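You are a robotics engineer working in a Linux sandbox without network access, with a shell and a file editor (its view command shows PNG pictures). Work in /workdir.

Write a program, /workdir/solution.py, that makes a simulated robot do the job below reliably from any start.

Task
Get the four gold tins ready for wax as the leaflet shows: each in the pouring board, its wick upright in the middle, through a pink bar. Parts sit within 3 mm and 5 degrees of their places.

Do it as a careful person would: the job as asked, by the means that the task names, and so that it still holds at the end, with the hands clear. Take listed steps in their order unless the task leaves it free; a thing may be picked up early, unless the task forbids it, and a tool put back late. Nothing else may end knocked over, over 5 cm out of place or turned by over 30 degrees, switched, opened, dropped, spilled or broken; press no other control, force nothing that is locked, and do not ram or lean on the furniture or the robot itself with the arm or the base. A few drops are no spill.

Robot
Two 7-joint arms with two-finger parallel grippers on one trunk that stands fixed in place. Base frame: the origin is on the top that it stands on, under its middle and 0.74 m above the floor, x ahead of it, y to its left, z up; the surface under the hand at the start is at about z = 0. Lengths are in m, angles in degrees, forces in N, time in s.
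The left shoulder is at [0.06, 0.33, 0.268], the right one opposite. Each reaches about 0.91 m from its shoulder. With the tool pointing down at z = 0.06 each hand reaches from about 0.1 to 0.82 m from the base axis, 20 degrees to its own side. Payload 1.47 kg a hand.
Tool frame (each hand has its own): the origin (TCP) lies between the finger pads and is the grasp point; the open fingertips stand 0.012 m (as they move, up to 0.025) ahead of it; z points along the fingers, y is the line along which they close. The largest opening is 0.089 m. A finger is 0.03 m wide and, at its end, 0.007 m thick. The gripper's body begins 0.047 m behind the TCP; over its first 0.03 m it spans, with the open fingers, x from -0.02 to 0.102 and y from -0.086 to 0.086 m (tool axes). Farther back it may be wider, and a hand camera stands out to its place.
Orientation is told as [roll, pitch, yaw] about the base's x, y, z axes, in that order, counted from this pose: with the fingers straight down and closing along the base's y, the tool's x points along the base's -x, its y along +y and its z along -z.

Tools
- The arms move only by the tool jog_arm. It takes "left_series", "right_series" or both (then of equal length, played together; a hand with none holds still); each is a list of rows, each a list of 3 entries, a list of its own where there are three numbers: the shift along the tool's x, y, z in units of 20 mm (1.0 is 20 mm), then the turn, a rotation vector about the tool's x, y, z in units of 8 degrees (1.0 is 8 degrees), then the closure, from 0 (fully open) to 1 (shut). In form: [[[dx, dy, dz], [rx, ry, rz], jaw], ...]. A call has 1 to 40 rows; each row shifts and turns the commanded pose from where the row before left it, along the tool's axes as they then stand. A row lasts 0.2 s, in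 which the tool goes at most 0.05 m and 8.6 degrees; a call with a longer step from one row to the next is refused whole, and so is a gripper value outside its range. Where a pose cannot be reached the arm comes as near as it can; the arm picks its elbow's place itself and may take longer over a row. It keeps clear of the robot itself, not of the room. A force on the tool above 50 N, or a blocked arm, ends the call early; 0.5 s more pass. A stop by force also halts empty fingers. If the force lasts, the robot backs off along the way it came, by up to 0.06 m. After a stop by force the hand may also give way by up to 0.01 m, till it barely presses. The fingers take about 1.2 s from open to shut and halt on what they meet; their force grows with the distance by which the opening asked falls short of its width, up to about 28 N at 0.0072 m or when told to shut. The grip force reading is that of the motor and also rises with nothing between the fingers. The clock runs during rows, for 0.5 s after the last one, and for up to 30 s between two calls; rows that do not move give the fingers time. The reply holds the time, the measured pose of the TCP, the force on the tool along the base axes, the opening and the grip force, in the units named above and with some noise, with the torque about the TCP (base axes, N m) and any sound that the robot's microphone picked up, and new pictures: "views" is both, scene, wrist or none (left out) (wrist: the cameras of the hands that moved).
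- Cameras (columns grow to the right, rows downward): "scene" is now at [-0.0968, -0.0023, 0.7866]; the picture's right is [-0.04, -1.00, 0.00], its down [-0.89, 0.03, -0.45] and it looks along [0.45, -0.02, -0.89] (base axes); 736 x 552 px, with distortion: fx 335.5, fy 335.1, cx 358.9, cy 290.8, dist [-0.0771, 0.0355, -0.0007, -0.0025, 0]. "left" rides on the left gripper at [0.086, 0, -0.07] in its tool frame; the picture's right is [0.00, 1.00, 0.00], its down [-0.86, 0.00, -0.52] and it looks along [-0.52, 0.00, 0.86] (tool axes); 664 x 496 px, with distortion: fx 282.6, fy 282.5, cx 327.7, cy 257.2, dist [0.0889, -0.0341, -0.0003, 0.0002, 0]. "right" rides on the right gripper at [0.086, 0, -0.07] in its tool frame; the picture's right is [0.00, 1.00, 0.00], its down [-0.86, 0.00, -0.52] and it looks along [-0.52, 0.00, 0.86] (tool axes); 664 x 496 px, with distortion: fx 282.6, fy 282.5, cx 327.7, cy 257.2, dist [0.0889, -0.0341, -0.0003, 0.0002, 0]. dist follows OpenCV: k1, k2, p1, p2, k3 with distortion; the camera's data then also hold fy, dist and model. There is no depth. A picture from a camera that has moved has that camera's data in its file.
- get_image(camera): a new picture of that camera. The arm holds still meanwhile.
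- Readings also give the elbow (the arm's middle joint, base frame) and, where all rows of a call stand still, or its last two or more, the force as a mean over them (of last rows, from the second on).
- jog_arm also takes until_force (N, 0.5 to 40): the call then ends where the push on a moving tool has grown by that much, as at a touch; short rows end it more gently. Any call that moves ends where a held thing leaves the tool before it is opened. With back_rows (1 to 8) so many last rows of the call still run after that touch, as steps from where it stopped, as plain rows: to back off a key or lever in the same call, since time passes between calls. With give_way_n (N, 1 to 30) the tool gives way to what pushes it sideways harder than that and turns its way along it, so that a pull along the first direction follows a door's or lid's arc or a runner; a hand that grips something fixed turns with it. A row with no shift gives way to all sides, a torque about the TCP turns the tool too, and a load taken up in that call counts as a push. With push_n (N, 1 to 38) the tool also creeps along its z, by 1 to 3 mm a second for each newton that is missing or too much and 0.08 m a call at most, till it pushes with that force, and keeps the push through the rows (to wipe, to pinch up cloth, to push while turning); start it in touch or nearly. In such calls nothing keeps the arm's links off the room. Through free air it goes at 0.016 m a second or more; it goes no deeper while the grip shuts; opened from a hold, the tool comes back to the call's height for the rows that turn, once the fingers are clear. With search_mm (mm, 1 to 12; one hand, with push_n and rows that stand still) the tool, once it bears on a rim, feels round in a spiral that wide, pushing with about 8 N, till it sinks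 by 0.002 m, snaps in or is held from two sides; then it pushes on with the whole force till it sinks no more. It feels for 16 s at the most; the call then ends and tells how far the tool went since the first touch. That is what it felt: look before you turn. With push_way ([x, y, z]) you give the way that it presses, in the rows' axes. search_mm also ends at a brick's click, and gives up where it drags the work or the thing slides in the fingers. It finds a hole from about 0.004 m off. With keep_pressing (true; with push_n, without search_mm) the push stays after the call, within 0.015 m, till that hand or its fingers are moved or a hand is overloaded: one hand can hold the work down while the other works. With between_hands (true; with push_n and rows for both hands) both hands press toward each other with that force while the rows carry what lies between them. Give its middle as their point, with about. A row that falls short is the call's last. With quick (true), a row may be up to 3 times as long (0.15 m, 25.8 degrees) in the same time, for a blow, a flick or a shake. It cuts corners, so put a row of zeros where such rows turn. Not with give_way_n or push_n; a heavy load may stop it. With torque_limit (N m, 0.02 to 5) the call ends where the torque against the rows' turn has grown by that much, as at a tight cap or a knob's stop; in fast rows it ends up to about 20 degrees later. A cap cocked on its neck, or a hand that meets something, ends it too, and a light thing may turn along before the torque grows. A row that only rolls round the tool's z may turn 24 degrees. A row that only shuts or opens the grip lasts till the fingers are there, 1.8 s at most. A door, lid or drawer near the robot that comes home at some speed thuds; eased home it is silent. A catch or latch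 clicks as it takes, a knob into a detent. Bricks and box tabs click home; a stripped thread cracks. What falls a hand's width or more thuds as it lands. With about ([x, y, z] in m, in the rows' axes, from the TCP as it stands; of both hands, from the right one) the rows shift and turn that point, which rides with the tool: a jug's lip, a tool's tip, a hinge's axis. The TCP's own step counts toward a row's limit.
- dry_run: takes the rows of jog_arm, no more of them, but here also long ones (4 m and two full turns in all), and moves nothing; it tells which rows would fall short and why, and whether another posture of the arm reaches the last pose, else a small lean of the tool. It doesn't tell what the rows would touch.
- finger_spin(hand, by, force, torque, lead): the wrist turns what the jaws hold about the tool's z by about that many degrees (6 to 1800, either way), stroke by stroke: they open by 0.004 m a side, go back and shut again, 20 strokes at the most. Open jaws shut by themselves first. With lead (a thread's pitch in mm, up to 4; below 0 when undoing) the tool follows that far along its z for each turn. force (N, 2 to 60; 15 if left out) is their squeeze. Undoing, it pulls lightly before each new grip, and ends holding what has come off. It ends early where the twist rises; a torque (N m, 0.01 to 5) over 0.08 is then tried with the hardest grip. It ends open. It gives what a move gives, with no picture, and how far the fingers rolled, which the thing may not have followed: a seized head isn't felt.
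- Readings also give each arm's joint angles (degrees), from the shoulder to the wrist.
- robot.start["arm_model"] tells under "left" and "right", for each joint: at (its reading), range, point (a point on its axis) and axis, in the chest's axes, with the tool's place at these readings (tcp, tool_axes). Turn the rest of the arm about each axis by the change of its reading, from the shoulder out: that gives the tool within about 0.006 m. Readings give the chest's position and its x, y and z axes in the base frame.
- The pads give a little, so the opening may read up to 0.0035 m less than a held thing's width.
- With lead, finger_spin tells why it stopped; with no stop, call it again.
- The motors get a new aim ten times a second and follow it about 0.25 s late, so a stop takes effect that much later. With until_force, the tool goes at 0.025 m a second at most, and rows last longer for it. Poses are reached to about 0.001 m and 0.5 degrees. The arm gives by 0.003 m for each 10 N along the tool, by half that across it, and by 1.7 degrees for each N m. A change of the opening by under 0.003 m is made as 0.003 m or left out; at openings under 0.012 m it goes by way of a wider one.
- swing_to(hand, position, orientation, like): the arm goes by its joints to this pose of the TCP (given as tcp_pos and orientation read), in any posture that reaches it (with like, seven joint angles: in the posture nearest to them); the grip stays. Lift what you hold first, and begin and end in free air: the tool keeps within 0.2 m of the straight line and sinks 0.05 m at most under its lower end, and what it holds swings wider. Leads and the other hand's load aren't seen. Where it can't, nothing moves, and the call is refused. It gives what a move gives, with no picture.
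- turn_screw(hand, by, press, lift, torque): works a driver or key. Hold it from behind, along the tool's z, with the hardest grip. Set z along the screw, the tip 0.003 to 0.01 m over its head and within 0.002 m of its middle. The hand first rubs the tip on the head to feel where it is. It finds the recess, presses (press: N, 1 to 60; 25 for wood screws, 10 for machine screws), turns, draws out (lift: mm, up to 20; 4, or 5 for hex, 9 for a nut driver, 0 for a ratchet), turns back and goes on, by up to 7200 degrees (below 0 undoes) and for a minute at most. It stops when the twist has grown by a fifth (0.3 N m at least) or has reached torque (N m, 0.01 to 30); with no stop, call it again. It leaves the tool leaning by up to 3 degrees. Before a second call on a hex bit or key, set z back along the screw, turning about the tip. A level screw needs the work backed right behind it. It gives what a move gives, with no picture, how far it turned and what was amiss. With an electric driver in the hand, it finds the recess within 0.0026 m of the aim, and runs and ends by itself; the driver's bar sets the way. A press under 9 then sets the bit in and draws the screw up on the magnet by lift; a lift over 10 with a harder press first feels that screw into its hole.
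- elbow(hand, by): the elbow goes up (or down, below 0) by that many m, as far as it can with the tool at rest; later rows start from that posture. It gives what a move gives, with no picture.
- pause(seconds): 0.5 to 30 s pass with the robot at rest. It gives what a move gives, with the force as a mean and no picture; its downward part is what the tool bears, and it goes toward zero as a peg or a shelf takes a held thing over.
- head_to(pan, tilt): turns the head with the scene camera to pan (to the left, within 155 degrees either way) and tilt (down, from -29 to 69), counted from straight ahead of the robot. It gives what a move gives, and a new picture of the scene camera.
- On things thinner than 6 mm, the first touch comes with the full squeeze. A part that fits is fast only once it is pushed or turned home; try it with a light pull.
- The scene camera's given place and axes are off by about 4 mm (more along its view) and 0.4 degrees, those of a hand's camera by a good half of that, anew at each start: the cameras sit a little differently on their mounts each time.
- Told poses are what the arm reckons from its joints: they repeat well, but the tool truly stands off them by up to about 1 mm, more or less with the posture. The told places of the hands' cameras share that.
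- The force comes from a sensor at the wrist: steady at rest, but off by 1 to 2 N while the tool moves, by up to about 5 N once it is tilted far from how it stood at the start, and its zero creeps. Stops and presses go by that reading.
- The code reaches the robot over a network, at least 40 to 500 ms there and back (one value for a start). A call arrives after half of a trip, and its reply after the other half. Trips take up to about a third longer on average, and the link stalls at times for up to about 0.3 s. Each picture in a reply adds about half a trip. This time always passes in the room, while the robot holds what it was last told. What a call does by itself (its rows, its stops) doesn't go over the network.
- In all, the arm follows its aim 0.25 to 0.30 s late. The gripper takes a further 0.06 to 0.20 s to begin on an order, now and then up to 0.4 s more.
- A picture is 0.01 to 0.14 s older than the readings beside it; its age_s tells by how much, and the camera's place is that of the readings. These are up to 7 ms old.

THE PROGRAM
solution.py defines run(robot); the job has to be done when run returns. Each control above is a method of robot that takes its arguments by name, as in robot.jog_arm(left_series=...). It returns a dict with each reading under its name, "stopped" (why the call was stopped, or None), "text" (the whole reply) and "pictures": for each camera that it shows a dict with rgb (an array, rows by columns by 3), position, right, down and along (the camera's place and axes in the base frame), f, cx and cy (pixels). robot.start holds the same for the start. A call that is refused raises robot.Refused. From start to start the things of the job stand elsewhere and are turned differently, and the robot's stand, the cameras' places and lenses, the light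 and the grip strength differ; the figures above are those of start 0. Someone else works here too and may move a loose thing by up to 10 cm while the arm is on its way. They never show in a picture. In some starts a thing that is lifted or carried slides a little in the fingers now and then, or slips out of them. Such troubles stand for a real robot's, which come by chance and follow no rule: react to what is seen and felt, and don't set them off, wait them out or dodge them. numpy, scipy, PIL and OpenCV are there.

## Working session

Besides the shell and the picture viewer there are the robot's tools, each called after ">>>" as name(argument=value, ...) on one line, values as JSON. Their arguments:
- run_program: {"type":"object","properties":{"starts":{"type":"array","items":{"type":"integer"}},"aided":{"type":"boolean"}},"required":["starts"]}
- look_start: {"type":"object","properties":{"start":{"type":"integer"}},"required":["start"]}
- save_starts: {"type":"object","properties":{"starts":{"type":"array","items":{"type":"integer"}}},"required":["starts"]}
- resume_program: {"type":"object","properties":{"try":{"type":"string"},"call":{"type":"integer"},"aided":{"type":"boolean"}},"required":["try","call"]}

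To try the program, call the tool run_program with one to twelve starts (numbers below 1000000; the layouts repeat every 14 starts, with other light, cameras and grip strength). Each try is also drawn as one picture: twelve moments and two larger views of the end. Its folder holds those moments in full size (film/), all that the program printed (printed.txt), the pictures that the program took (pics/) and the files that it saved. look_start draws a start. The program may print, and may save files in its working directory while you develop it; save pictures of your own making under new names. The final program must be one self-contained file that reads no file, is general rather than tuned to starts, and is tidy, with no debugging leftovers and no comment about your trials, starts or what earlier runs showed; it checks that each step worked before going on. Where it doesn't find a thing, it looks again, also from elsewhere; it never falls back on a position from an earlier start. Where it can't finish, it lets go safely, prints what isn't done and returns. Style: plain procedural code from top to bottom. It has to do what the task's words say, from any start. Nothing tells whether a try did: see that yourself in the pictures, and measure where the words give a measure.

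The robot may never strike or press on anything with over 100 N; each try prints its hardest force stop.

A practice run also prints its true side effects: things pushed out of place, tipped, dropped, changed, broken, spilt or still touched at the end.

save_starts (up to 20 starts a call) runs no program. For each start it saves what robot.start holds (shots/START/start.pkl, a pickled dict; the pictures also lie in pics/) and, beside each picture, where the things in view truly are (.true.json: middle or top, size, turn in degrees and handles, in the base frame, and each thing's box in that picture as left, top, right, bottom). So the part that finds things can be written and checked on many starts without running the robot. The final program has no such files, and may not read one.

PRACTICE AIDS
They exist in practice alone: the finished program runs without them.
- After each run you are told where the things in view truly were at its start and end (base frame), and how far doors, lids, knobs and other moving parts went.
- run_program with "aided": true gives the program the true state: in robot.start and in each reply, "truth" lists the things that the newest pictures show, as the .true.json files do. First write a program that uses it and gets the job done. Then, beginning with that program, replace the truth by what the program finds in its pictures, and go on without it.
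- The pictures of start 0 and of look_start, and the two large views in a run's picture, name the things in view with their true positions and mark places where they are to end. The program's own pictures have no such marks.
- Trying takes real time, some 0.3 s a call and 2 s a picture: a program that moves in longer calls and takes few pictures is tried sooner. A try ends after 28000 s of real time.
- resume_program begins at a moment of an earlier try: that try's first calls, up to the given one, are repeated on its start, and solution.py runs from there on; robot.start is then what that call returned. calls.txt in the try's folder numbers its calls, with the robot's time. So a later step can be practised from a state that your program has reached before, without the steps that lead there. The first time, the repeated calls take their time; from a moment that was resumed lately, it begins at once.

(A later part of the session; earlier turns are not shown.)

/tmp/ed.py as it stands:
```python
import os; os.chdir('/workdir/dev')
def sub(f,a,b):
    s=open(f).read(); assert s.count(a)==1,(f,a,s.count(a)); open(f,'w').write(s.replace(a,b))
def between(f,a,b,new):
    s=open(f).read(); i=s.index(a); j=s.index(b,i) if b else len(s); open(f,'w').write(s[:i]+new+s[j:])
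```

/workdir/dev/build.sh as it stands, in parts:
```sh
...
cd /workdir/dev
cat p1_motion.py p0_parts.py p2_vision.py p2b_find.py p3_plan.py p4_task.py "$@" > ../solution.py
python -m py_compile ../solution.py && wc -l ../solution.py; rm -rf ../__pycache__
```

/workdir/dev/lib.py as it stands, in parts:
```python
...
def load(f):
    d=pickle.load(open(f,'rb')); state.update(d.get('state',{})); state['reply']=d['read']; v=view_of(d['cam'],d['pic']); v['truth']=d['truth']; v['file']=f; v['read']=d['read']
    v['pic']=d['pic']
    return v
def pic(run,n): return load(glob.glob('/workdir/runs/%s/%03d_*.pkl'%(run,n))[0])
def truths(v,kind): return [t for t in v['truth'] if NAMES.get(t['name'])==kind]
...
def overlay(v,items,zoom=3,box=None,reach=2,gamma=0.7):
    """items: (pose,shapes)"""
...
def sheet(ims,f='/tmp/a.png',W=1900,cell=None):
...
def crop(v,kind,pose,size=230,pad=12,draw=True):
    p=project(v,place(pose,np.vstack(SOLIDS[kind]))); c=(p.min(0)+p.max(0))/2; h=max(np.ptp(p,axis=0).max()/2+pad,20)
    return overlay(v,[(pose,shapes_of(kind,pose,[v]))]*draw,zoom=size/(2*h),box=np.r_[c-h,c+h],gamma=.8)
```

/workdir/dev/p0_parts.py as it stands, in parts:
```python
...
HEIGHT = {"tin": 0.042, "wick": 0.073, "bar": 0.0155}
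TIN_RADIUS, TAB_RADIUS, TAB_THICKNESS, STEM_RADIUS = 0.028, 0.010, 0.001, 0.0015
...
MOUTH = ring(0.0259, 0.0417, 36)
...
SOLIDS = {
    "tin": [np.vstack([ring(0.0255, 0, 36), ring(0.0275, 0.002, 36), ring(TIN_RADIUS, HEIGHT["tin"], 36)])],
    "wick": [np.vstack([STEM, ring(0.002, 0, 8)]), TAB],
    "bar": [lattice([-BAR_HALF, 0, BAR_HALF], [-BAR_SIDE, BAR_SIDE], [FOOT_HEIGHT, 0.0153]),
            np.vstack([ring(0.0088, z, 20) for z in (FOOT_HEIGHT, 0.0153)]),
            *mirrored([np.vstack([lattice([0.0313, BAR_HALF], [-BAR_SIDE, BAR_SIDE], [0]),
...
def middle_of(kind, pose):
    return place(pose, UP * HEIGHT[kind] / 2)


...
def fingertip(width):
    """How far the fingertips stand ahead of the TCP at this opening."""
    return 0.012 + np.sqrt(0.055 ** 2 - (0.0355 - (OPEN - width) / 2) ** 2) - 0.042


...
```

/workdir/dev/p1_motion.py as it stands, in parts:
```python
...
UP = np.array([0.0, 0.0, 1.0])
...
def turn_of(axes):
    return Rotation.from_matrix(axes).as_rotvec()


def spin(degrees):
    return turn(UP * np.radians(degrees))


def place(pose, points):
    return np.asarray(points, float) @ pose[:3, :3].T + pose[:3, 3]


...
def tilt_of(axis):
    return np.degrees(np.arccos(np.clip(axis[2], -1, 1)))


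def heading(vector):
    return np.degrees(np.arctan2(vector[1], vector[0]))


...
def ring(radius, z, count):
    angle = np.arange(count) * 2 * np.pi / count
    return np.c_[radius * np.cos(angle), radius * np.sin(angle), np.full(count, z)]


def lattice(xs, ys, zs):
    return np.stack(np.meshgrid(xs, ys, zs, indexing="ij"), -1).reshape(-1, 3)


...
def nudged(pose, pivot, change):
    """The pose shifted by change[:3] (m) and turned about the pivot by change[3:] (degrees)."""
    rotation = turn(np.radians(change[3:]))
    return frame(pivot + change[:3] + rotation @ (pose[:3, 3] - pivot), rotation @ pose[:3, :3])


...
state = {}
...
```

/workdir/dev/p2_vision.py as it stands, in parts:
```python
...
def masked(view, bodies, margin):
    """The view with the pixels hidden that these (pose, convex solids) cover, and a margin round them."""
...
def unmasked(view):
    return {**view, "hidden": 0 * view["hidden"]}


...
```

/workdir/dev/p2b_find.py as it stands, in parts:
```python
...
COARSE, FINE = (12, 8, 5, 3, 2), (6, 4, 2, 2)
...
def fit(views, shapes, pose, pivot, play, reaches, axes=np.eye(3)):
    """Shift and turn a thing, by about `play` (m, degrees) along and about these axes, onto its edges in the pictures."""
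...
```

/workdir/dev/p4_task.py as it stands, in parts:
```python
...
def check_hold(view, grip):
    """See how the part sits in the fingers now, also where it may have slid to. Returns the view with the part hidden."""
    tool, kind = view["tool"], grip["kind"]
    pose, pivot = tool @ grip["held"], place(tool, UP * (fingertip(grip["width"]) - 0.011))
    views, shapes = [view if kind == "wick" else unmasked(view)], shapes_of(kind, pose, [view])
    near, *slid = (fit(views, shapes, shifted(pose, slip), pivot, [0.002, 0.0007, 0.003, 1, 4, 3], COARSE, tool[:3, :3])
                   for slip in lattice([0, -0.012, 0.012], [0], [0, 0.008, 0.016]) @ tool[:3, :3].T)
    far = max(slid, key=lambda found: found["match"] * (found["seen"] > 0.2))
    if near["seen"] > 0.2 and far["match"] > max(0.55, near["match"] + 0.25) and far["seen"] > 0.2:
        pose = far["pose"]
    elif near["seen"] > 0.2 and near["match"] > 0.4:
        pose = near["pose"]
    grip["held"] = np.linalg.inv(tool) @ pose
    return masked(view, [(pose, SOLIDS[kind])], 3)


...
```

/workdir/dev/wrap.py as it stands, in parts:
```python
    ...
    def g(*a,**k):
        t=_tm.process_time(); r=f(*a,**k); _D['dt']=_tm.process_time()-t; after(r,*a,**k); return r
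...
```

```bash
cd /workdir; cat > /tmp/t9.py <<'EOF'
exec(open('/workdir/dev/lib.py').read())
R=[];ims=[]
for f in [f for p in ('014','015','016','017','019','021') for f in sorted(glob.glob('/workdir/runs/%s_*/*_aim_again.pkl'%p))]:
    d=pickle.load(open(f,'rb'))
    if d['state']['grip']['kind']!='tin': continue
    v=load(f); g=state['grip']; k=g['kind']; tool=v['tool']; T=truths(v,k)
    if not T: continue
    t=min(T,key=lambda t:np.linalg.norm(middle_of(k,tool@g['held'])-t['centre']))
    t0=tilt_of((tool@g['held'])[:3,2]); h0=g['held']; check_hold(v,g); t1=tilt_of((tool@g['held'])[:3,2])
    e=(middle_of(k,tool@g['held'])-t['centre'])*1000
    R.append([t0,t1,t['tilt'],np.linalg.norm(e),tilt_of(-tool[:3,2])])
    if abs(t1-t['tilt'])>2.5:
        print(f[14:-14],np.array(R[-1]),e,np.degrees(turn_of(g['held'][:3,:3]@h0[:3,:3].T)))
        ims.append(crop(unmasked(v),k,tool@g['held'],size=380,pad=25))
R=np.array(R); print(len(R)); print(np.percentile(np.abs(R[:,0]-R[:,2]),[50,90,97,100]),np.percentile(np.abs(R[:,1]-R[:,2]),[50,90,97,100]),np.percentile(R[:,3],[50,90,97,100]))
sheet(ims[:10],W=1950)
EOF
python /tmp/t9.py
```

```text
014_start30/029_left [0.5  3.2  0.   0.39 0.51] [-0.24 -0.17 -0.25] [-0.11 -3.09  0.24]
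015_start34/027_left [0.18 3.06 0.   0.8  0.32] [ 0.17  0.73 -0.26] [-0.04 -2.91  0.23]
015_start38/012_left [0.1  4.98 0.   1.22 9.6 ] [-0.89  0.07  0.83] [-0.1  -4.95 -0.06]
015_start38/013_left [ 0.38  1.56  6.    1.38 14.2 ] [-0.88 -0.2   1.05] [-0.2   1.91 -0.36]
015_start38/014_left [ 0.19  4.59  9.    1.6  12.7 ] [-1.33 -0.37  0.81] [-0.22  4.53 -0.38]
016_start42/033_left [104.95 106.57  90.     4.23  30.  ] [ 0.9   0.72 -4.07] [ 0.01  1.62 -0.33]
016_start43/026_left [ 0.28 10.69  8.    1.63 25.9 ] [-0.11 -1.06 -1.24] [ 0.17 10.74 -0.96]
017_start47/012_left [0.23 3.5  0.   1.   0.  ] [-0.64 -0.36  0.68] [ 0.13 -3.72 -0.03]
019_start50/012_left [0.05 2.51 0.   1.38 9.7 ] [-0.13  1.35  0.25] [-0.21 -2.45 -0.37]
019_start52/017_left [0.12 5.29 1.   1.18 8.8 ] [-0.9  -0.36 -0.68] [ 0.01 -5.23 -0.01]
019_start52/018_left [ 0.22  0.55  5.    1.95 13.9 ] [-1.67 -0.92 -0.39] [ 0.01 -0.35 -0.12]
019_start52/019_left [ 0.32  3.12  6.    2.2  14.6 ] [0.57 0.44 2.08] [0.43 2.77 1.52]
021_start60/018_left [0.35 0.09 4.   1.91 3.31] [-1.84  0.34 -0.38] [0.02 0.41 0.44]
021_start61/012_left [0.3  2.93 0.   1.13 0.22] [-0.38  0.22 -1.04] [-0.07 -3.15 -0.01]
021_start66/012_left [0.18 4.93 0.   1.55 8.9 ] [-1.1  -1.07  0.23] [ 0.02 -4.75  0.4 ]
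021_start66/013_left [ 0.12  2.13  7.    1.15 13.9 ] [-0.69 -0.59 -0.71] [-0.17  2.04 -0.06]
021_start66/014_left [ 0.13  0.94  5.    1.18 11.9 ] [-1.08 -0.41  0.23] [0.2  0.79 0.74]
021_start66/025_left [0.26 2.62 0.   0.81 9.7 ] [0.58 0.49 0.28] [ 0.01 -2.79  0.13]
021_start67/029_left [0.25 3.46 0.   0.6  3.5 ] [-0.01  0.46  0.38] [-0.18 -3.68 -0.25]
190
[ 0.67  1.88  5.12 14.95] [ 0.41  2.4   4.42 16.57] [0.86 1.5  1.99 4.23]
```

View /tmp/a.png

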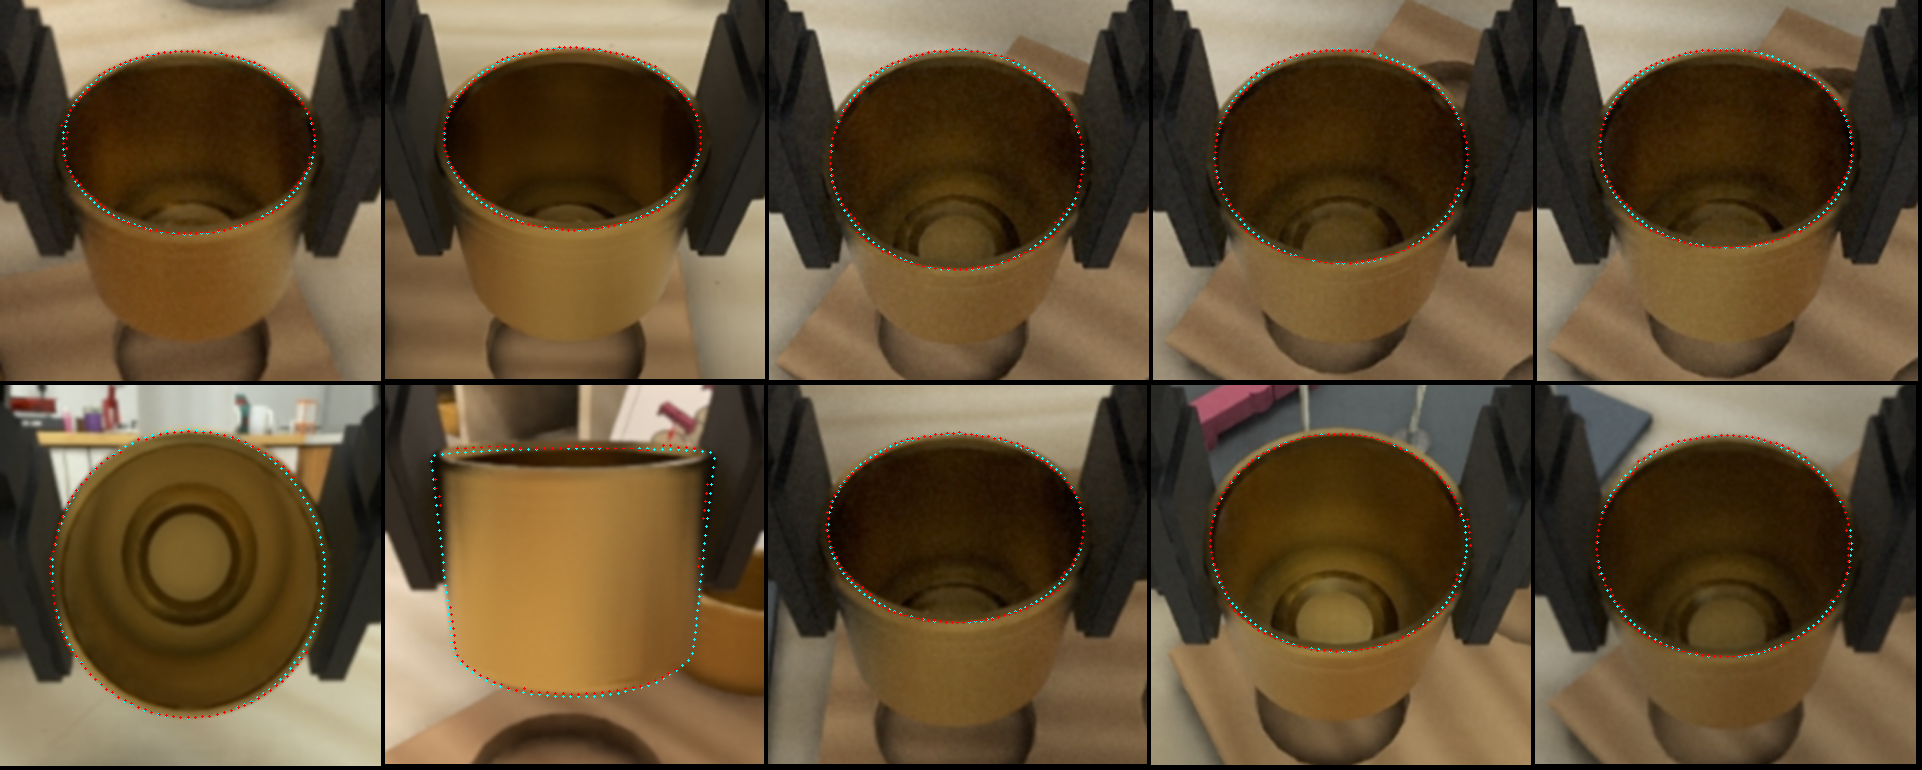

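```bash
cd /workdir; cat > /tmp/t10.py <<'EOF'
exec(open('/workdir/dev/lib.py').read())
from multiprocessing import Pool
S0=shapes_of
OUTER=ring(TIN_RADIUS,0.0412,36)
VAR={'now':lambda k,p,v:S0(k,p,v),
 'm+gold':lambda k,p,v:[s for s in S0(k,p,v) if s[0]=='dark']+[('gold',SOLIDS['tin'])],
 'm+colour':lambda k,p,v:[s for s in S0(k,p,v) if s[0]=='dark']+[('colour',SOLIDS['tin'])],
 'colour':lambda k,p,v:[('colour',SOLIDS['tin'])],
 'gold':lambda k,p,v:[('gold',SOLIDS['tin'])],
 'm+gold+colour':lambda k,p,v:[s for s in S0(k,p,v) if s[0]=='dark']+[('colour',SOLIDS['tin']),('gold',SOLIDS['tin'])],
}
def job(f):
    global shapes_of
    d=pickle.load(open(f,'rb'))
    if d['state']['grip']['kind']!='tin': return
    v=load(f); g=state['grip']; k=g['kind']; tool=v['tool']; T=truths(v,k)
    if not T: return
    t=min(T,key=lambda t:np.linalg.norm(middle_of(k,tool@g['held'])-t['centre']))
    h0=g['held']; out=[]
    for name,fn in VAR.items():
        shapes_of=fn; g['held']=h0; check_hold(v,g); p=tool@g['held']
        out.append([abs(tilt_of(p[:3,2])-t['tilt']),*((middle_of(k,p)-t['centre'])@spin(heading(tool[:3,0]))*1000),np.degrees(turn_of(g['held'][:3,:3]@h0[:3,:3].T))[1],t['tilt']])
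    return f,out
fs=[f for p in ('014','015','016','017','019','021') for f in sorted(glob.glob('/workdir/runs/%s_*/*_aim_again.pkl'%p))]
with Pool(4) as P: R=[r for r in P.map(job,fs) if r]
A=np.array([r[1] for r in R])
for i,name in enumerate(VAR):
    a=A[:,i]; up=a[:,5]<45
    print('%-14s tilt err'%name,np.percentile(a[up,0],[50,90,97,100]),'pos',np.percentile(np.linalg.norm(a[up,1:4],axis=1),[50,90,97,100]),'mean',a[up,1:5].mean(0),'sd',a[up,1:5].std(0))
pickle.dump(R,open('/tmp/t10.pkl','wb'))
EOF
nproc; time python /tmp/t10.py
```

```text
2
now            tilt err [0.41 2.35 4.34 4.98] pos [0.86 1.49 1.96 2.78] mean [ 0.05  0.02  0.16 -0.12] sd [0.69 0.46 0.6  1.71]
m+gold         tilt err [0.5  1.51 2.2  2.55] pos [1.1  1.85 2.19 7.37] mean [0.7  0.02 0.39 0.55] sd [0.66 0.47 0.77 1.64]
m+colour       tilt err [0.73 1.38 1.79 3.36] pos [1.18 1.89 2.15 2.61] mean [0.95 0.03 0.31 0.98] sd [0.52 0.46 0.52 1.65]
colour         tilt err [0.8  1.73 2.28 4.33] pos [1.34 2.23 2.45 3.  ] mean [ 0.39  0.06 -1.    1.  ] sd [0.57 0.46 0.82 1.7 ]
gold           tilt err [0.74 1.68 2.33 4.45] pos [1.65 2.58 3.19 4.16] mean [-0.12  0.03 -1.47 -0.08] sd [0.65 0.47 0.76 1.49]
m+gold+colour  tilt err [1.09 1.68 1.91 2.58] pos [1.14 1.82 2.2  2.68] mean [ 0.47  0.02 -0.6   1.4 ] sd [0.57 0.46 0.74 1.64]
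real	1m6.709s
user	2m8.669s
sys	0m2.217s
```

```bash
cd /workdir; cat > /tmp/t11.py <<'EOF'
exec(open('/workdir/dev/lib.py').read())
ims=[]
for run,n in (('021_start66',12),('014_start30',29),('019_start50',12),('021_start61',12)):
    v=pic(run,n); g=state['grip']; tool=v['tool']
    shapes_of=lambda k,p,v:[('dark',[MOUTH]),('colour',SOLIDS['tin'])]
    check_hold(v,g); p=tool@g['held']; print(tilt_of(p[:3,2]))
    ims.append(crop(unmasked(v),'tin',p,size=700,pad=12))
sheet(ims,W=1500)
EOF
python /tmp/t11.py
```

```text
1.6486909849999163
0.8735416971856211
1.9051267464518076
1.0884098842068513
```

View /tmp/a.png

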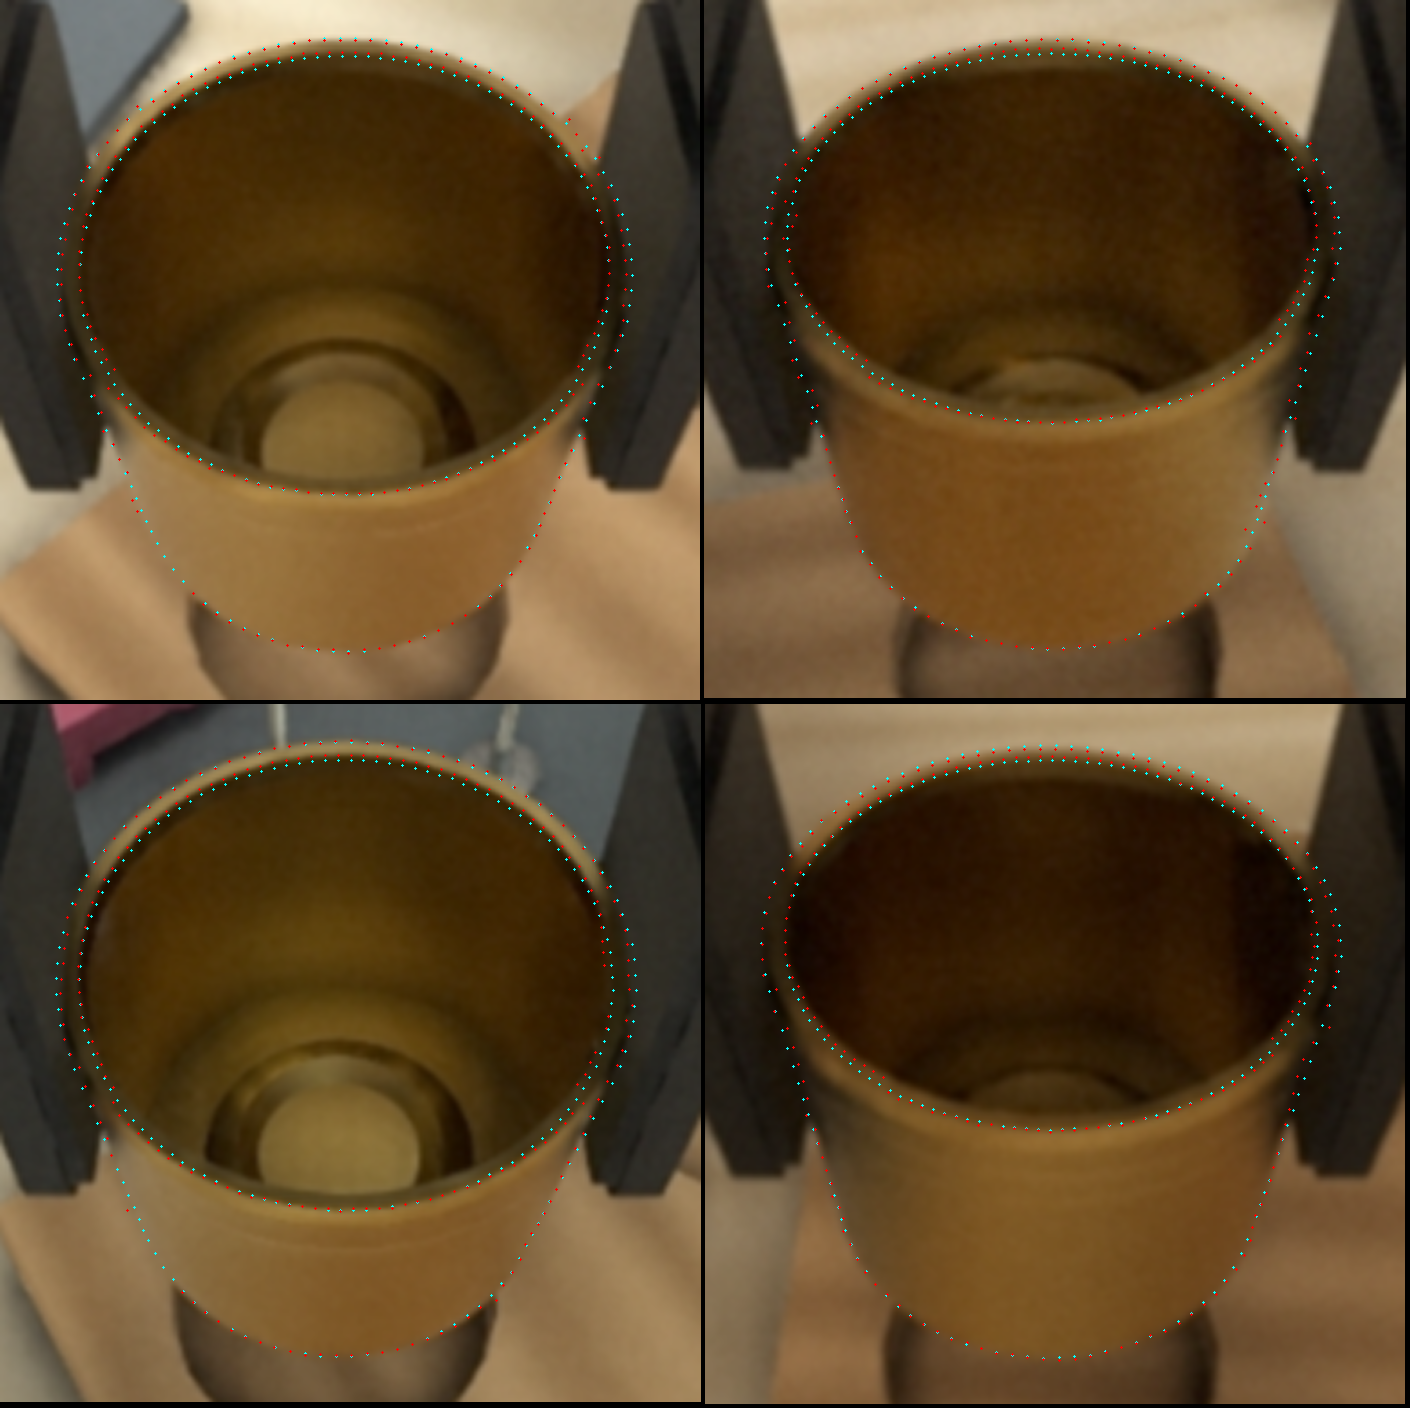

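```bash
cd /workdir; cat > /tmp/t12.py <<'EOF'
exec(open('/workdir/dev/lib.py').read())
from multiprocessing import Pool
def body(r0,r1,z1,rt,zt): return [np.vstack([ring(r0,0,36),ring(r1,z1,36),ring(rt,zt,36)])]
VAR={'base':(0.0255,0.0275,0.002,0.028,0.042),'b':(0.025,0.027,0.002,0.028,0.042),'c':(0.0245,0.0265,0.002,0.028,0.042),
'd':(0.0255,0.0275,0.002,0.028,0.0412),'e':(0.025,0.027,0.002,0.028,0.0412),'f':(0.0245,0.0265,0.002,0.028,0.0412),'g':(0.026,0.028,0.002,0.028,0.0412),'h':(0.025,0.027,0.002,0.0277,0.041)}
def job(f):
    d=pickle.load(open(f,'rb'))
    if d['state']['grip']['kind']!='tin': return
    v=load(f); g=state['grip']; k=g['kind']; tool=v['tool']; T=truths(v,k)
    if not T: return
    t=min(T,key=lambda t:np.linalg.norm(middle_of(k,tool@g['held'])-t['centre']))
    h0=g['held']; out=[]; pose=tool@h0
    if t['tilt']>1 or np.linalg.norm(middle_of(k,pose)-t['centre'])>.003: return
    pivot=place(tool, UP * (fingertip(g["width"]) - 0.011))
    for name,dims in [('mouth',None)]+list(VAR.items()):
        r=fit([unmasked(v)],[('dark',[MOUTH])]+([('colour',body(*dims))] if dims else []),pose,pivot,[0.002, 0.0007, 0.003, 1, 4, 3], COARSE, tool[:3, :3]); p=r['pose']; A=spin(heading(tool[:3,0]))
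        out.append([*((middle_of(k,p)-t['centre'])@A*1000),*np.degrees(p[:2,2]@A[:2,:2]),((p[:3,3]-t['centre'])@A)[0]*1000,r['match']])
    p=pose
    out.append([*((middle_of(k,p)-t['centre'])@A*1000),*np.degrees(p[:2,2]@A[:2,:2]),((p[:3,3]-t['centre'])@A)[0]*1000,0])
    return out
fs=[f for p in ('014','015','016','017','019','021') for f in sorted(glob.glob('/workdir/runs/%s_*/*_aim_again.pkl'%p))]
with Pool(2) as P: A=np.array([r for r in P.map(job,fs) if r])
print(len(A),'x y z tiltx tilty footx match')
for i,name in enumerate(['mouth']+list(VAR)+['prior']):
    a=A[:,i]; print('%-6s'%name,a.mean(0),a.std(0),np.abs(a).max(0)[[3,5]])
EOF
time python /tmp/t12.py
```

```text
157 x y z tiltx tilty footx match
mouth  [ 0.12  0.03  0.17  0.36 -0.02 -0.01  0.93] [0.62 0.47 0.55 1.27 0.33 0.75 0.08] [5.29 3.24]
base   [ 0.98  0.04  0.3  -0.64 -0.03  1.21  0.79] [0.52 0.47 0.51 0.99 0.35 0.58 0.04] [4.31 3.22]
b      [ 1.56  0.05  0.48 -1.16 -0.03  1.98  0.74] [0.55 0.48 0.6  0.94 0.34 0.63 0.04] [4.24 3.94]
c      [ 2.03  0.06  0.53 -1.69 -0.04  2.65  0.7 ] [0.65 0.48 0.7  0.92 0.39 0.74 0.03] [4.14 4.96]
d      [ 1.02  0.04  0.55 -0.36 -0.02  1.16  0.82] [0.55 0.47 0.53 1.   0.34 0.61 0.04] [4.   3.24]
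e      [ 1.61  0.05  0.77 -0.83 -0.01  1.92  0.78] [0.65 0.47 0.56 0.98 0.35 0.74 0.04] [4.06 4.19]
f      [ 2.11  0.06  0.99 -1.15 -0.01  2.53  0.73] [0.82 0.47 0.61 0.95 0.37 0.96 0.04] [4.1  4.85]
g      [ 0.41  0.03  0.24  0.06 -0.04  0.38  0.85] [0.54 0.47 0.51 1.04 0.35 0.56 0.04] [3.96 2.5 ]
h      [ 1.78  0.05  0.98 -0.76 -0.02  2.06  0.79] [0.64 0.48 0.56 0.95 0.35 0.73 0.04] [4.03 4.01]
prior  [ 0.08  0.    0.18  0.01 -0.    0.08  0.  ] [0.78 0.48 0.78 0.19 0.19 0.79 0.  ] [0.55 1.97]
real	0m15.863s
user	0m28.434s
sys	0m2.203s
```

```bash
cd /workdir; python - <<'EOF'
s=open('/tmp/t12.py').read()
i=s.index("VAR={"); j=s.index("def job")
s=s[:i]+"VAR={'g':(0.026,0.028,0.002,0.028,0.0412),'i':(0.0265,0.028,0.002,0.028,0.0412),'j':(0.027,0.028,0.001,0.028,0.0412),'k':(0.0265,0.028,0.0015,0.028,0.0416),'l':(0.027,0.028,0.001,0.028,0.042)}\n"+s[j:]
s=s.replace("    return out\n","    if abs(out[2][3])>2: print(f[14:-14],np.array(out[2]),t['tilt'])\n    return out\n")
open('/tmp/t12.py','w').write(s)
EOF
time python /tmp/t12.py
```

```text
014_start36/012_left [ 0.66 -0.17  0.69  2.51 -0.29 -0.26  0.78] 1
016_start44/027_left [ 0.46 -0.22  1.19  2.63  0.12 -0.51  0.79] 0
019_start50/012_left [ 0.92  0.65  0.01  2.69  0.13 -0.07  0.78] 0
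014_start29/024_left [-2.36 -0.63 -1.38 -3.91 -0.08 -0.93  0.76] 1
015_start38/012_left [ 0.77  0.28  1.15  2.39 -0.34 -0.11  0.84] 0
019_start52/017_left [ 0.87  0.2  -0.19  2.45 -0.62 -0.02  0.81] 1
021_start64/012_left [ 0.3   0.47  1.09  2.68 -0.77 -0.68  0.83] 1
021_start66/012_left [ 0.04 -0.59  0.39  2.41  0.03 -0.84  0.8 ] 0
021_start66/025_left [ 0.55 -0.37  0.19  2.64  0.13 -0.42  0.8 ] 0
157 x y z tiltx tilty footx match
mouth  [ 0.12  0.03  0.17  0.36 -0.02 -0.01  0.93] [0.62 0.47 0.55 1.27 0.33 0.75 0.08] [5.29 3.24]
g      [ 0.41  0.03  0.24  0.06 -0.04  0.38  0.85] [0.54 0.47 0.51 1.04 0.35 0.56 0.04] [3.96 2.5 ]
i      [ 0.38  0.03  0.23  0.07 -0.03  0.36  0.85] [0.56 0.47 0.51 1.03 0.36 0.56 0.04] [3.91 2.5 ]
j      [-0.06  0.04  0.01  0.34 -0.05 -0.18  0.86] [0.6  0.47 0.52 1.03 0.36 0.53 0.04] [3.87 1.95]
k      [ 0.14  0.03  0.03  0.14 -0.04  0.09  0.86] [0.52 0.47 0.48 0.99 0.36 0.54 0.04] [2.76 2.17]
l      [-0.12  0.04 -0.11  0.29 -0.05 -0.22  0.81] [0.55 0.47 0.5  0.97 0.36 0.54 0.04] [2.83 1.89]
prior  [ 0.08  0.    0.18  0.01 -0.    0.08  0.  ] [0.78 0.48 0.78 0.19 0.19 0.79 0.  ] [0.55 1.97]
real	0m12.197s
user	0m21.492s
sys	0m2.442s
```

```bash
cd /workdir; cat > /tmp/e2.py <<'EOF'
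exec(open('/tmp/ed.py').read())
sub('p0_parts.py','[np.vstack([ring(0.0255, 0, 36), ring(0.0275, 0.002, 36), ring(TIN_RADIUS, HEIGHT["tin"], 36)])]','[np.vstack([ring(0.0265, 0, 36), ring(TIN_RADIUS, 0.0015, 36), ring(TIN_RADIUS, 0.0416, 36)])]')
sub('p4_task.py','''    views, shapes = [view if kind == "wick" else unmasked(view)], shapes_of(kind, pose, [view])
''','''    views = [view if kind == "wick" else unmasked(view)]
    shapes = shapes_of(kind, pose, views) + [("colour", SOLIDS["tin"])] * (kind == "tin")
''')
EOF
python /tmp/e2.py; cat > /tmp/t13.py <<'EOF'
exec(open('/workdir/dev/lib.py').read())
ims=[]
for run,n in (('021_start59',43),('021_start59',47),('021_start59',48),('021_start59',49)):
    v=pic(run,n); g=state['grip']; tool=v['tool']
    p=tool@g['held']; T=truths(v,'wick'); t=min(T,key=lambda t:np.linalg.norm(middle_of('wick',p)-t['centre']))
    print(n,place(np.linalg.inv(tool),t['centre'])*1000,middle_of('wick',g['held'])*1000,t['tilt'])
    ims.append(overlay(v,[(p,shapes_of('wick',p,[v]))],zoom=2,box=[210,120,450,470],gamma=.8))
sheet(ims,W=2000)
EOF
python /tmp/t13.py
```

```text
43 [-4.89 -0.67 39.16] [-4.53  0.05 38.58] 0
47 [11.36 -3.93 56.  ] [ 0.32 -0.16 39.  ] 8
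48 [15.56 -2.31 54.95] [-0.63 -0.91 38.32] 16
49 [16.31 -0.63 55.63] [-1.49 -0.54 37.83] 18
```

View /tmp/a.png

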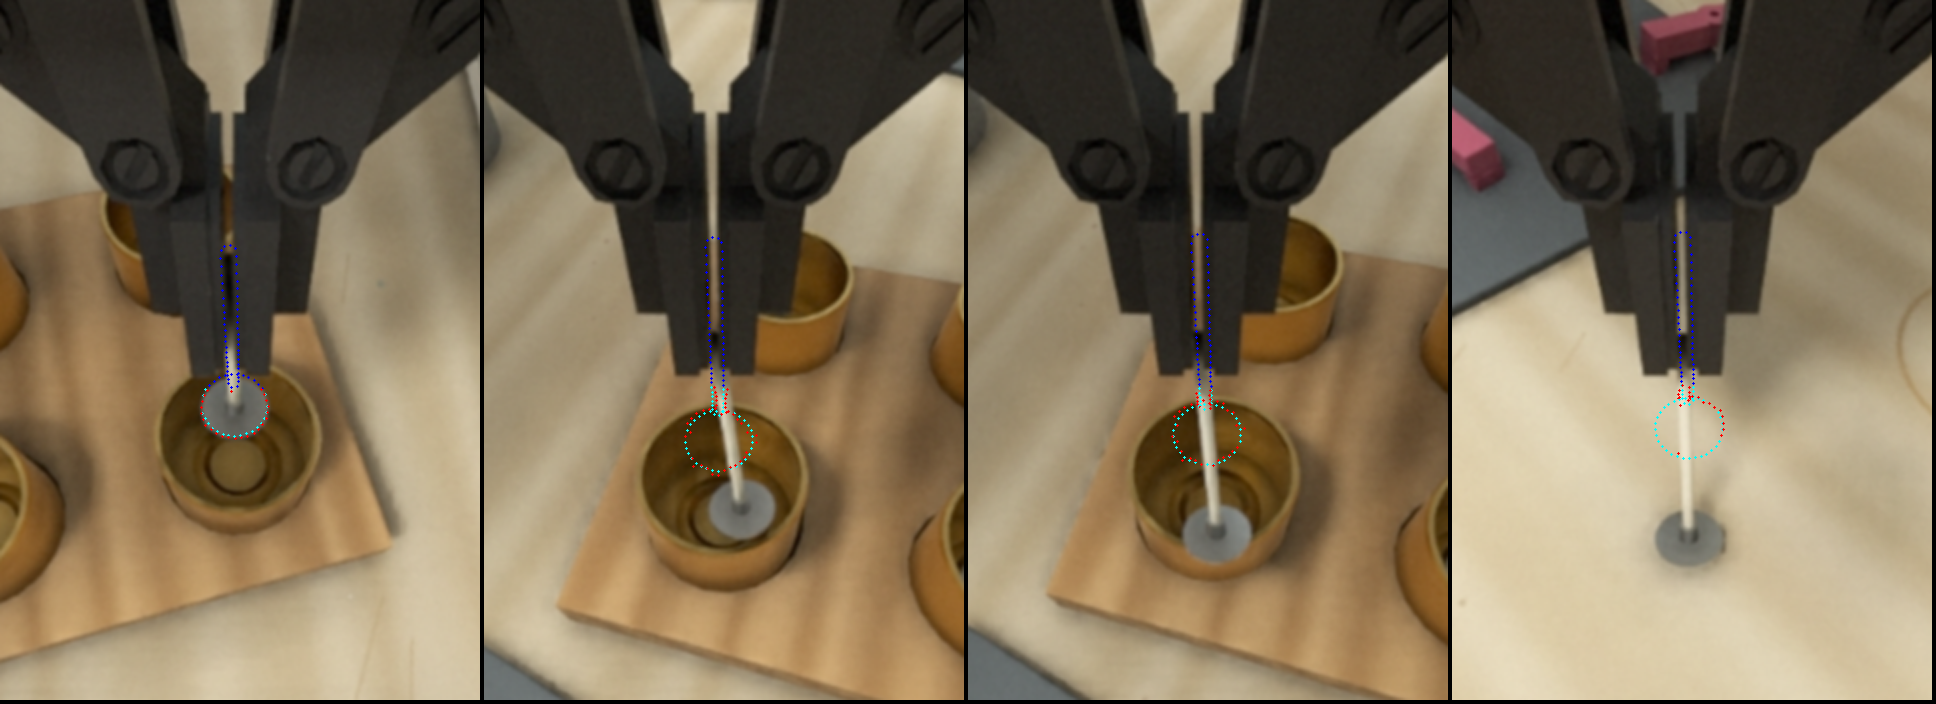

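```bash
cd /workdir; cat > /tmp/t8.py <<'EOF'
exec(open('/workdir/dev/lib.py').read())
from multiprocessing import Pool
if len(sys.argv)>2: exec(open(sys.argv[2]).read())
KS=sys.argv[1].split(',')
def job(f):
    global fit
    d=pickle.load(open(f,'rb'))
    if d['state']['grip']['kind'] not in KS: return
    v=load(f); g=state['grip']; k=g['kind']; tool=v['tool']; T=truths(v,k)
    if not T: return
    t=min(T,key=lambda t:np.linalg.norm(middle_of(k,tool@g['held'])-t['centre']))
    err=lambda:(t['centre']-middle_of(k,tool@g['held']))@tool[:3,:3]*1000
    F=fit; out=[]
    def fit(*a,**k): r=F(*a,**k); out.append(r); return r
    e0=err(); t0=time.time(); check_hold(v,g); fit=F
    return f,k,e0,err(),t['tilt'],tilt_of((tool@g['held'])[:3,2]),out[0]['match'],max(r['match'] for r in out),time.time()-t0
fs=[f for p in ('014','015','016','017','019','021','022','023','024') for f in sorted(glob.glob('/workdir/runs/%s_*/*_aim_again.pkl'%p))]
with Pool(2) as P: A=[r for r in P.map(job,fs) if r]
np.set_printoptions(precision=1)
R={k:[] for k in KS}
for f,k,e0,e1,tt,te,m0,m1,dt in A:
    n0,n1=np.linalg.norm(e0),np.linalg.norm(e1); R[k].append([n0,n1,m0*100,m1*100,dt])
    if max(n0,n1)>3 or m1>m0+.15: print(f[14:29],k,e0,'->',e1,'tilt true %d est %.0f'%(tt,te),'match %.2f best %.2f'%(m0,m1))
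for k in KS: print(k,len(R[k]),np.percentile(R[k],[0,10,50,90,100],axis=0).T.round(1).tolist())
EOF
time python /tmp/t8.py tin,wick,bar
```

```text
014_start29/024 tin [ 1.3 -0.5 -0.3] -> [ 2.1 -1.  -2.1] tilt true 1 est 0 match 0.67 best 0.67
014_start29/057 bar [ 1.9 -0.1  3.6] -> [2.3 0.1 4.3] tilt true 75 est 104 match 0.60 best 0.60
014_start31/020 tin [-1.  -0.5  3.9] -> [-0.1 -0.3 -0.1] tilt true 1 est 1 match 0.87 best 0.87
014_start36/024 tin [ 3.4 -0.5  6.5] -> [ 0.4 -0.3 -0.6] tilt true 2 est 3 match 0.59 best 0.90
016_start42/033 tin [-2.   0.  -4.3] -> [-3.9  0.1 -4.5] tilt true 90 est 114 match 0.78 best 0.78
016_start44/036 tin [0.9 0.6 3.7] -> [0.6 0.5 0.1] tilt true 3 est 3 match 0.88 best 0.88
016_start45/047 wick [ 0.7 -0.8 -3.5] -> [ 1.1 -0.8 -2.8] tilt true 0 est 1 match 0.87 best 0.87
017_start46/030 tin [ 0.8 -0.   8.7] -> [-0.   0.1  0.2] tilt true 0 est 0 match 0.86 best 0.88
017_start46/052 wick [ 0.9 -0.1 -1.5] -> [ 0.9 -0.1 -1.5] tilt true 0 est 0 match 0.00 best 0.85
017_start46/158 wick [ 2.9  0.1 -1.1] -> [ 2.4  0.1 -0.8] tilt true 1 est 1 match 0.88 best 0.88
017_start48/216 wick [0.5 0.1 1.6] -> [0.5 0.1 1.6] tilt true 3 est 0 match 0.61 best 0.84
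019_start52/054 wick [13.9 -1.1 16.6] -> [-0.8 -0.2  1. ] tilt true 2 est 3 match 0.39 best 0.76
019_start52/055 wick [18.1 -1.8 16.1] -> [18.4 -1.9 16.3] tilt true 9 est 1 match 0.47 best 0.60
019_start52/056 wick [18.4 -0.8 15.8] -> [18.4 -0.8 15.8] tilt true 10 est 0 match 0.21 best 0.51
019_start52/057 wick [18.6  0.2 15.6] -> [ 3.2  0.3 -0.5] tilt true 10 est 4 match 0.21 best 0.61
019_start52/128 bar [-1.2  0.1  3.7] -> [-0.2  0.2  0.5] tilt true 2 est 3 match 0.94 best 0.94
021_start59/047 wick [11.  -3.8 17. ] -> [12.  -3.  17.7] tilt true 8 est 2 match 0.49 best 0.66
021_start59/048 wick [16.2 -1.4 16.6] -> [17.1 -1.8 17.1] tilt true 16 est 1 match 0.48 best 0.72
021_start59/049 wick [17.8 -0.1 17.8] -> [17.8 -0.1 17.8] tilt true 18 est 0 match 0.23 best 0.46
021_start59/050 wick [17.6  0.7 17.7] -> [17.6  0.7 17.7] tilt true 18 est 0 match 0.13 best 0.51
021_start63/012 tin [1.6 0.  5.7] -> [ 0.6  0.2 -0.4] tilt true 1 est 1 match 0.81 best 0.83
021_start64/020 tin [-1.2 -0.4 15.4] -> [-0.3 -0.1 -0. ] tilt true 2 est 1 match 0.22 best 0.87
021_start65/050 bar [-1.2  0.   3.4] -> [-0.7  0.1 -0.2] tilt true 1 est 4 match 0.91 best 0.91
021_start66/064 bar [-1.3  0.5  3. ] -> [-0.3  0.2  0.5] tilt true 1 est 2 match 0.85 best 0.85
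021_start67/046 wick [ 1.4 -0.2 -3.4] -> [ 1.5  0.  -2.6] tilt true 1 est 0 match 0.83 best 0.83
021_start69/021 tin [-1.3  0.8  2.7] -> [-0.2  0.5  0.2] tilt true 2 est 2 match 0.87 best 0.88
021_start70/036 wick [ 0.2 -1.  -5.3] -> [ 0.9 -1.1 -4.4] tilt true 0 est 1 match 0.78 best 0.78
021_start70/058 bar [-3.1 -0.1 -0.2] -> [-2.1 -0.1 -0.1] tilt true 1 est 0 match 0.78 best 0.78
tin 190 [[0.2, 0.6, 1.1, 2.0, 15.5], [0.0, 0.3, 0.8, 1.3, 5.9], [22.4, 77.2, 86.6, 89.5, 92.0], [62.1, 78.8, 86.8, 89.8, 92.0], [0.1, 0.1, 0.1, 0.1, 0.1]]
wick 159 [[0.2, 0.6, 1.2, 2.2, 25.2], [0.1, 0.4, 1.1, 2.1, 25.2], [0.0, 60.3, 78.2, 91.1, 97.1], [0.0, 64.9, 78.5, 91.4, 97.1], [0.1, 0.1, 0.1, 0.1, 0.1]]
bar 166 [[0.1, 0.6, 1.2, 2.2, 4.1], [0.1, 0.3, 0.7, 1.4, 4.9], [59.5, 77.1, 89.2, 91.9, 93.9], [59.5, 77.1, 89.2, 91.9, 93.9], [0.1, 0.1, 0.1, 0.1, 0.1]]
real	0m43.087s
user	1m18.851s
sys	0m6.154s
```

```bash
cd /workdir; cat > /tmp/ch2.py <<'EOF'
SLIDES = [np.r_[shift, swing] for shift in lattice([0, -0.012, 0.012], [0], [0, 0.008, 0.016])
          for swing in lattice([0, -5, 5], [0, -7, 7], [0])]
def check_hold(view, grip):
    tool, kind, pivot = view["tool"], grip["kind"], UP * (fingertip(grip["width"]) - 0.011)
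    views = [view if kind == "wick" else unmasked(view)]
    shapes = shapes_of(kind, tool @ grip["held"], views) + [("colour", SOLIDS["tin"])] * (kind == "tin")
    near, *slid = (fit(views, shapes, tool @ nudged(grip["held"], pivot, change), place(tool, pivot),
                       [0.002, 0.0007, 0.003, 1, 4, 3], COARSE, tool[:3, :3])
                   for change in SLIDES if kind == "wick" or not change[3:].any())
    far = max(slid, key=lambda found: found["match"] * (found["seen"] > 0.2))
    pose=tool@grip['held']
    if near["seen"] > 0.2 and far["match"] > max(0.55, near["match"] + 0.25) and far["seen"] > 0.2:
        pose = far["pose"]
    elif near["seen"] > 0.2 and near["match"] > 0.4:
        pose = near["pose"]
    grip["held"] = np.linalg.inv(tool) @ pose
    return masked(view, [(pose, SOLIDS[kind])], 3)
EOF
time python /tmp/t8.py wick /tmp/ch2.py
```

```text
016_start45/047 wick [ 0.7 -0.8 -3.5] -> [ 1.1 -0.8 -2.8] tilt true 0 est 1 match 0.87 best 0.87
017_start46/052 wick [ 0.9 -0.1 -1.5] -> [ 0.9 -0.1 -1.5] tilt true 0 est 0 match 0.00 best 0.89
017_start46/158 wick [ 2.9  0.1 -1.1] -> [ 2.4  0.1 -0.8] tilt true 1 est 1 match 0.88 best 0.89
017_start48/216 wick [0.5 0.1 1.6] -> [0.5 0.1 1.6] tilt true 3 est 0 match 0.61 best 0.94
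019_start49/054 wick [-0.2 -0.1 -0.2] -> [-0.2 -0.1 -0.2] tilt true 1 est 0 match 0.00 best 0.31
019_start50/085 wick [-0.9 -1.2 -1.2] -> [-0.9 -1.2 -1.2] tilt true 0 est 0 match 0.37 best 0.58
019_start52/054 wick [13.9 -1.1 16.6] -> [-1.2 -0.3  8.2] tilt true 2 est 7 match 0.39 best 0.77
019_start52/055 wick [18.1 -1.8 16.1] -> [-0.1 -0.4  0.6] tilt true 9 est 10 match 0.47 best 0.78
019_start52/056 wick [18.4 -0.8 15.8] -> [-0.4  0.  -0.2] tilt true 10 est 11 match 0.21 best 0.86
019_start52/057 wick [18.6  0.2 15.6] -> [-0.1  0.3 -0.4] tilt true 10 est 11 match 0.21 best 0.88
021_start59/047 wick [11.  -3.8 17. ] -> [-2.5 -0.4  1.4] tilt true 8 est 5 match 0.49 best 0.91
021_start59/048 wick [16.2 -1.4 16.6] -> [-1.9 -0.1  0.4] tilt true 16 est 10 match 0.48 best 0.85
021_start59/049 wick [17.8 -0.1 17.8] -> [-2.3 -0.6  2.6] tilt true 18 est 14 match 0.23 best 0.58
021_start59/050 wick [17.6  0.7 17.7] -> [ 1.9 -0.9  1.6] tilt true 18 est 8 match 0.13 best 0.56
021_start67/046 wick [ 1.4 -0.2 -3.4] -> [ 1.5  0.  -2.6] tilt true 1 est 0 match 0.83 best 0.83
021_start70/036 wick [ 0.2 -1.  -5.3] -> [ 0.9 -1.1 -4.4] tilt true 0 est 1 match 0.78 best 0.78
wick 159 [[0.2, 0.6, 1.2, 2.2, 25.2], [0.1, 0.4, 1.0, 2.0, 8.3], [0.0, 60.3, 78.2, 91.1, 97.1], [0.0, 67.8, 80.8, 92.1, 97.1], [0.7, 0.7, 0.8, 0.8, 0.8]]
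real	1m11.871s
user	2m8.645s
sys	0m2.162s
```

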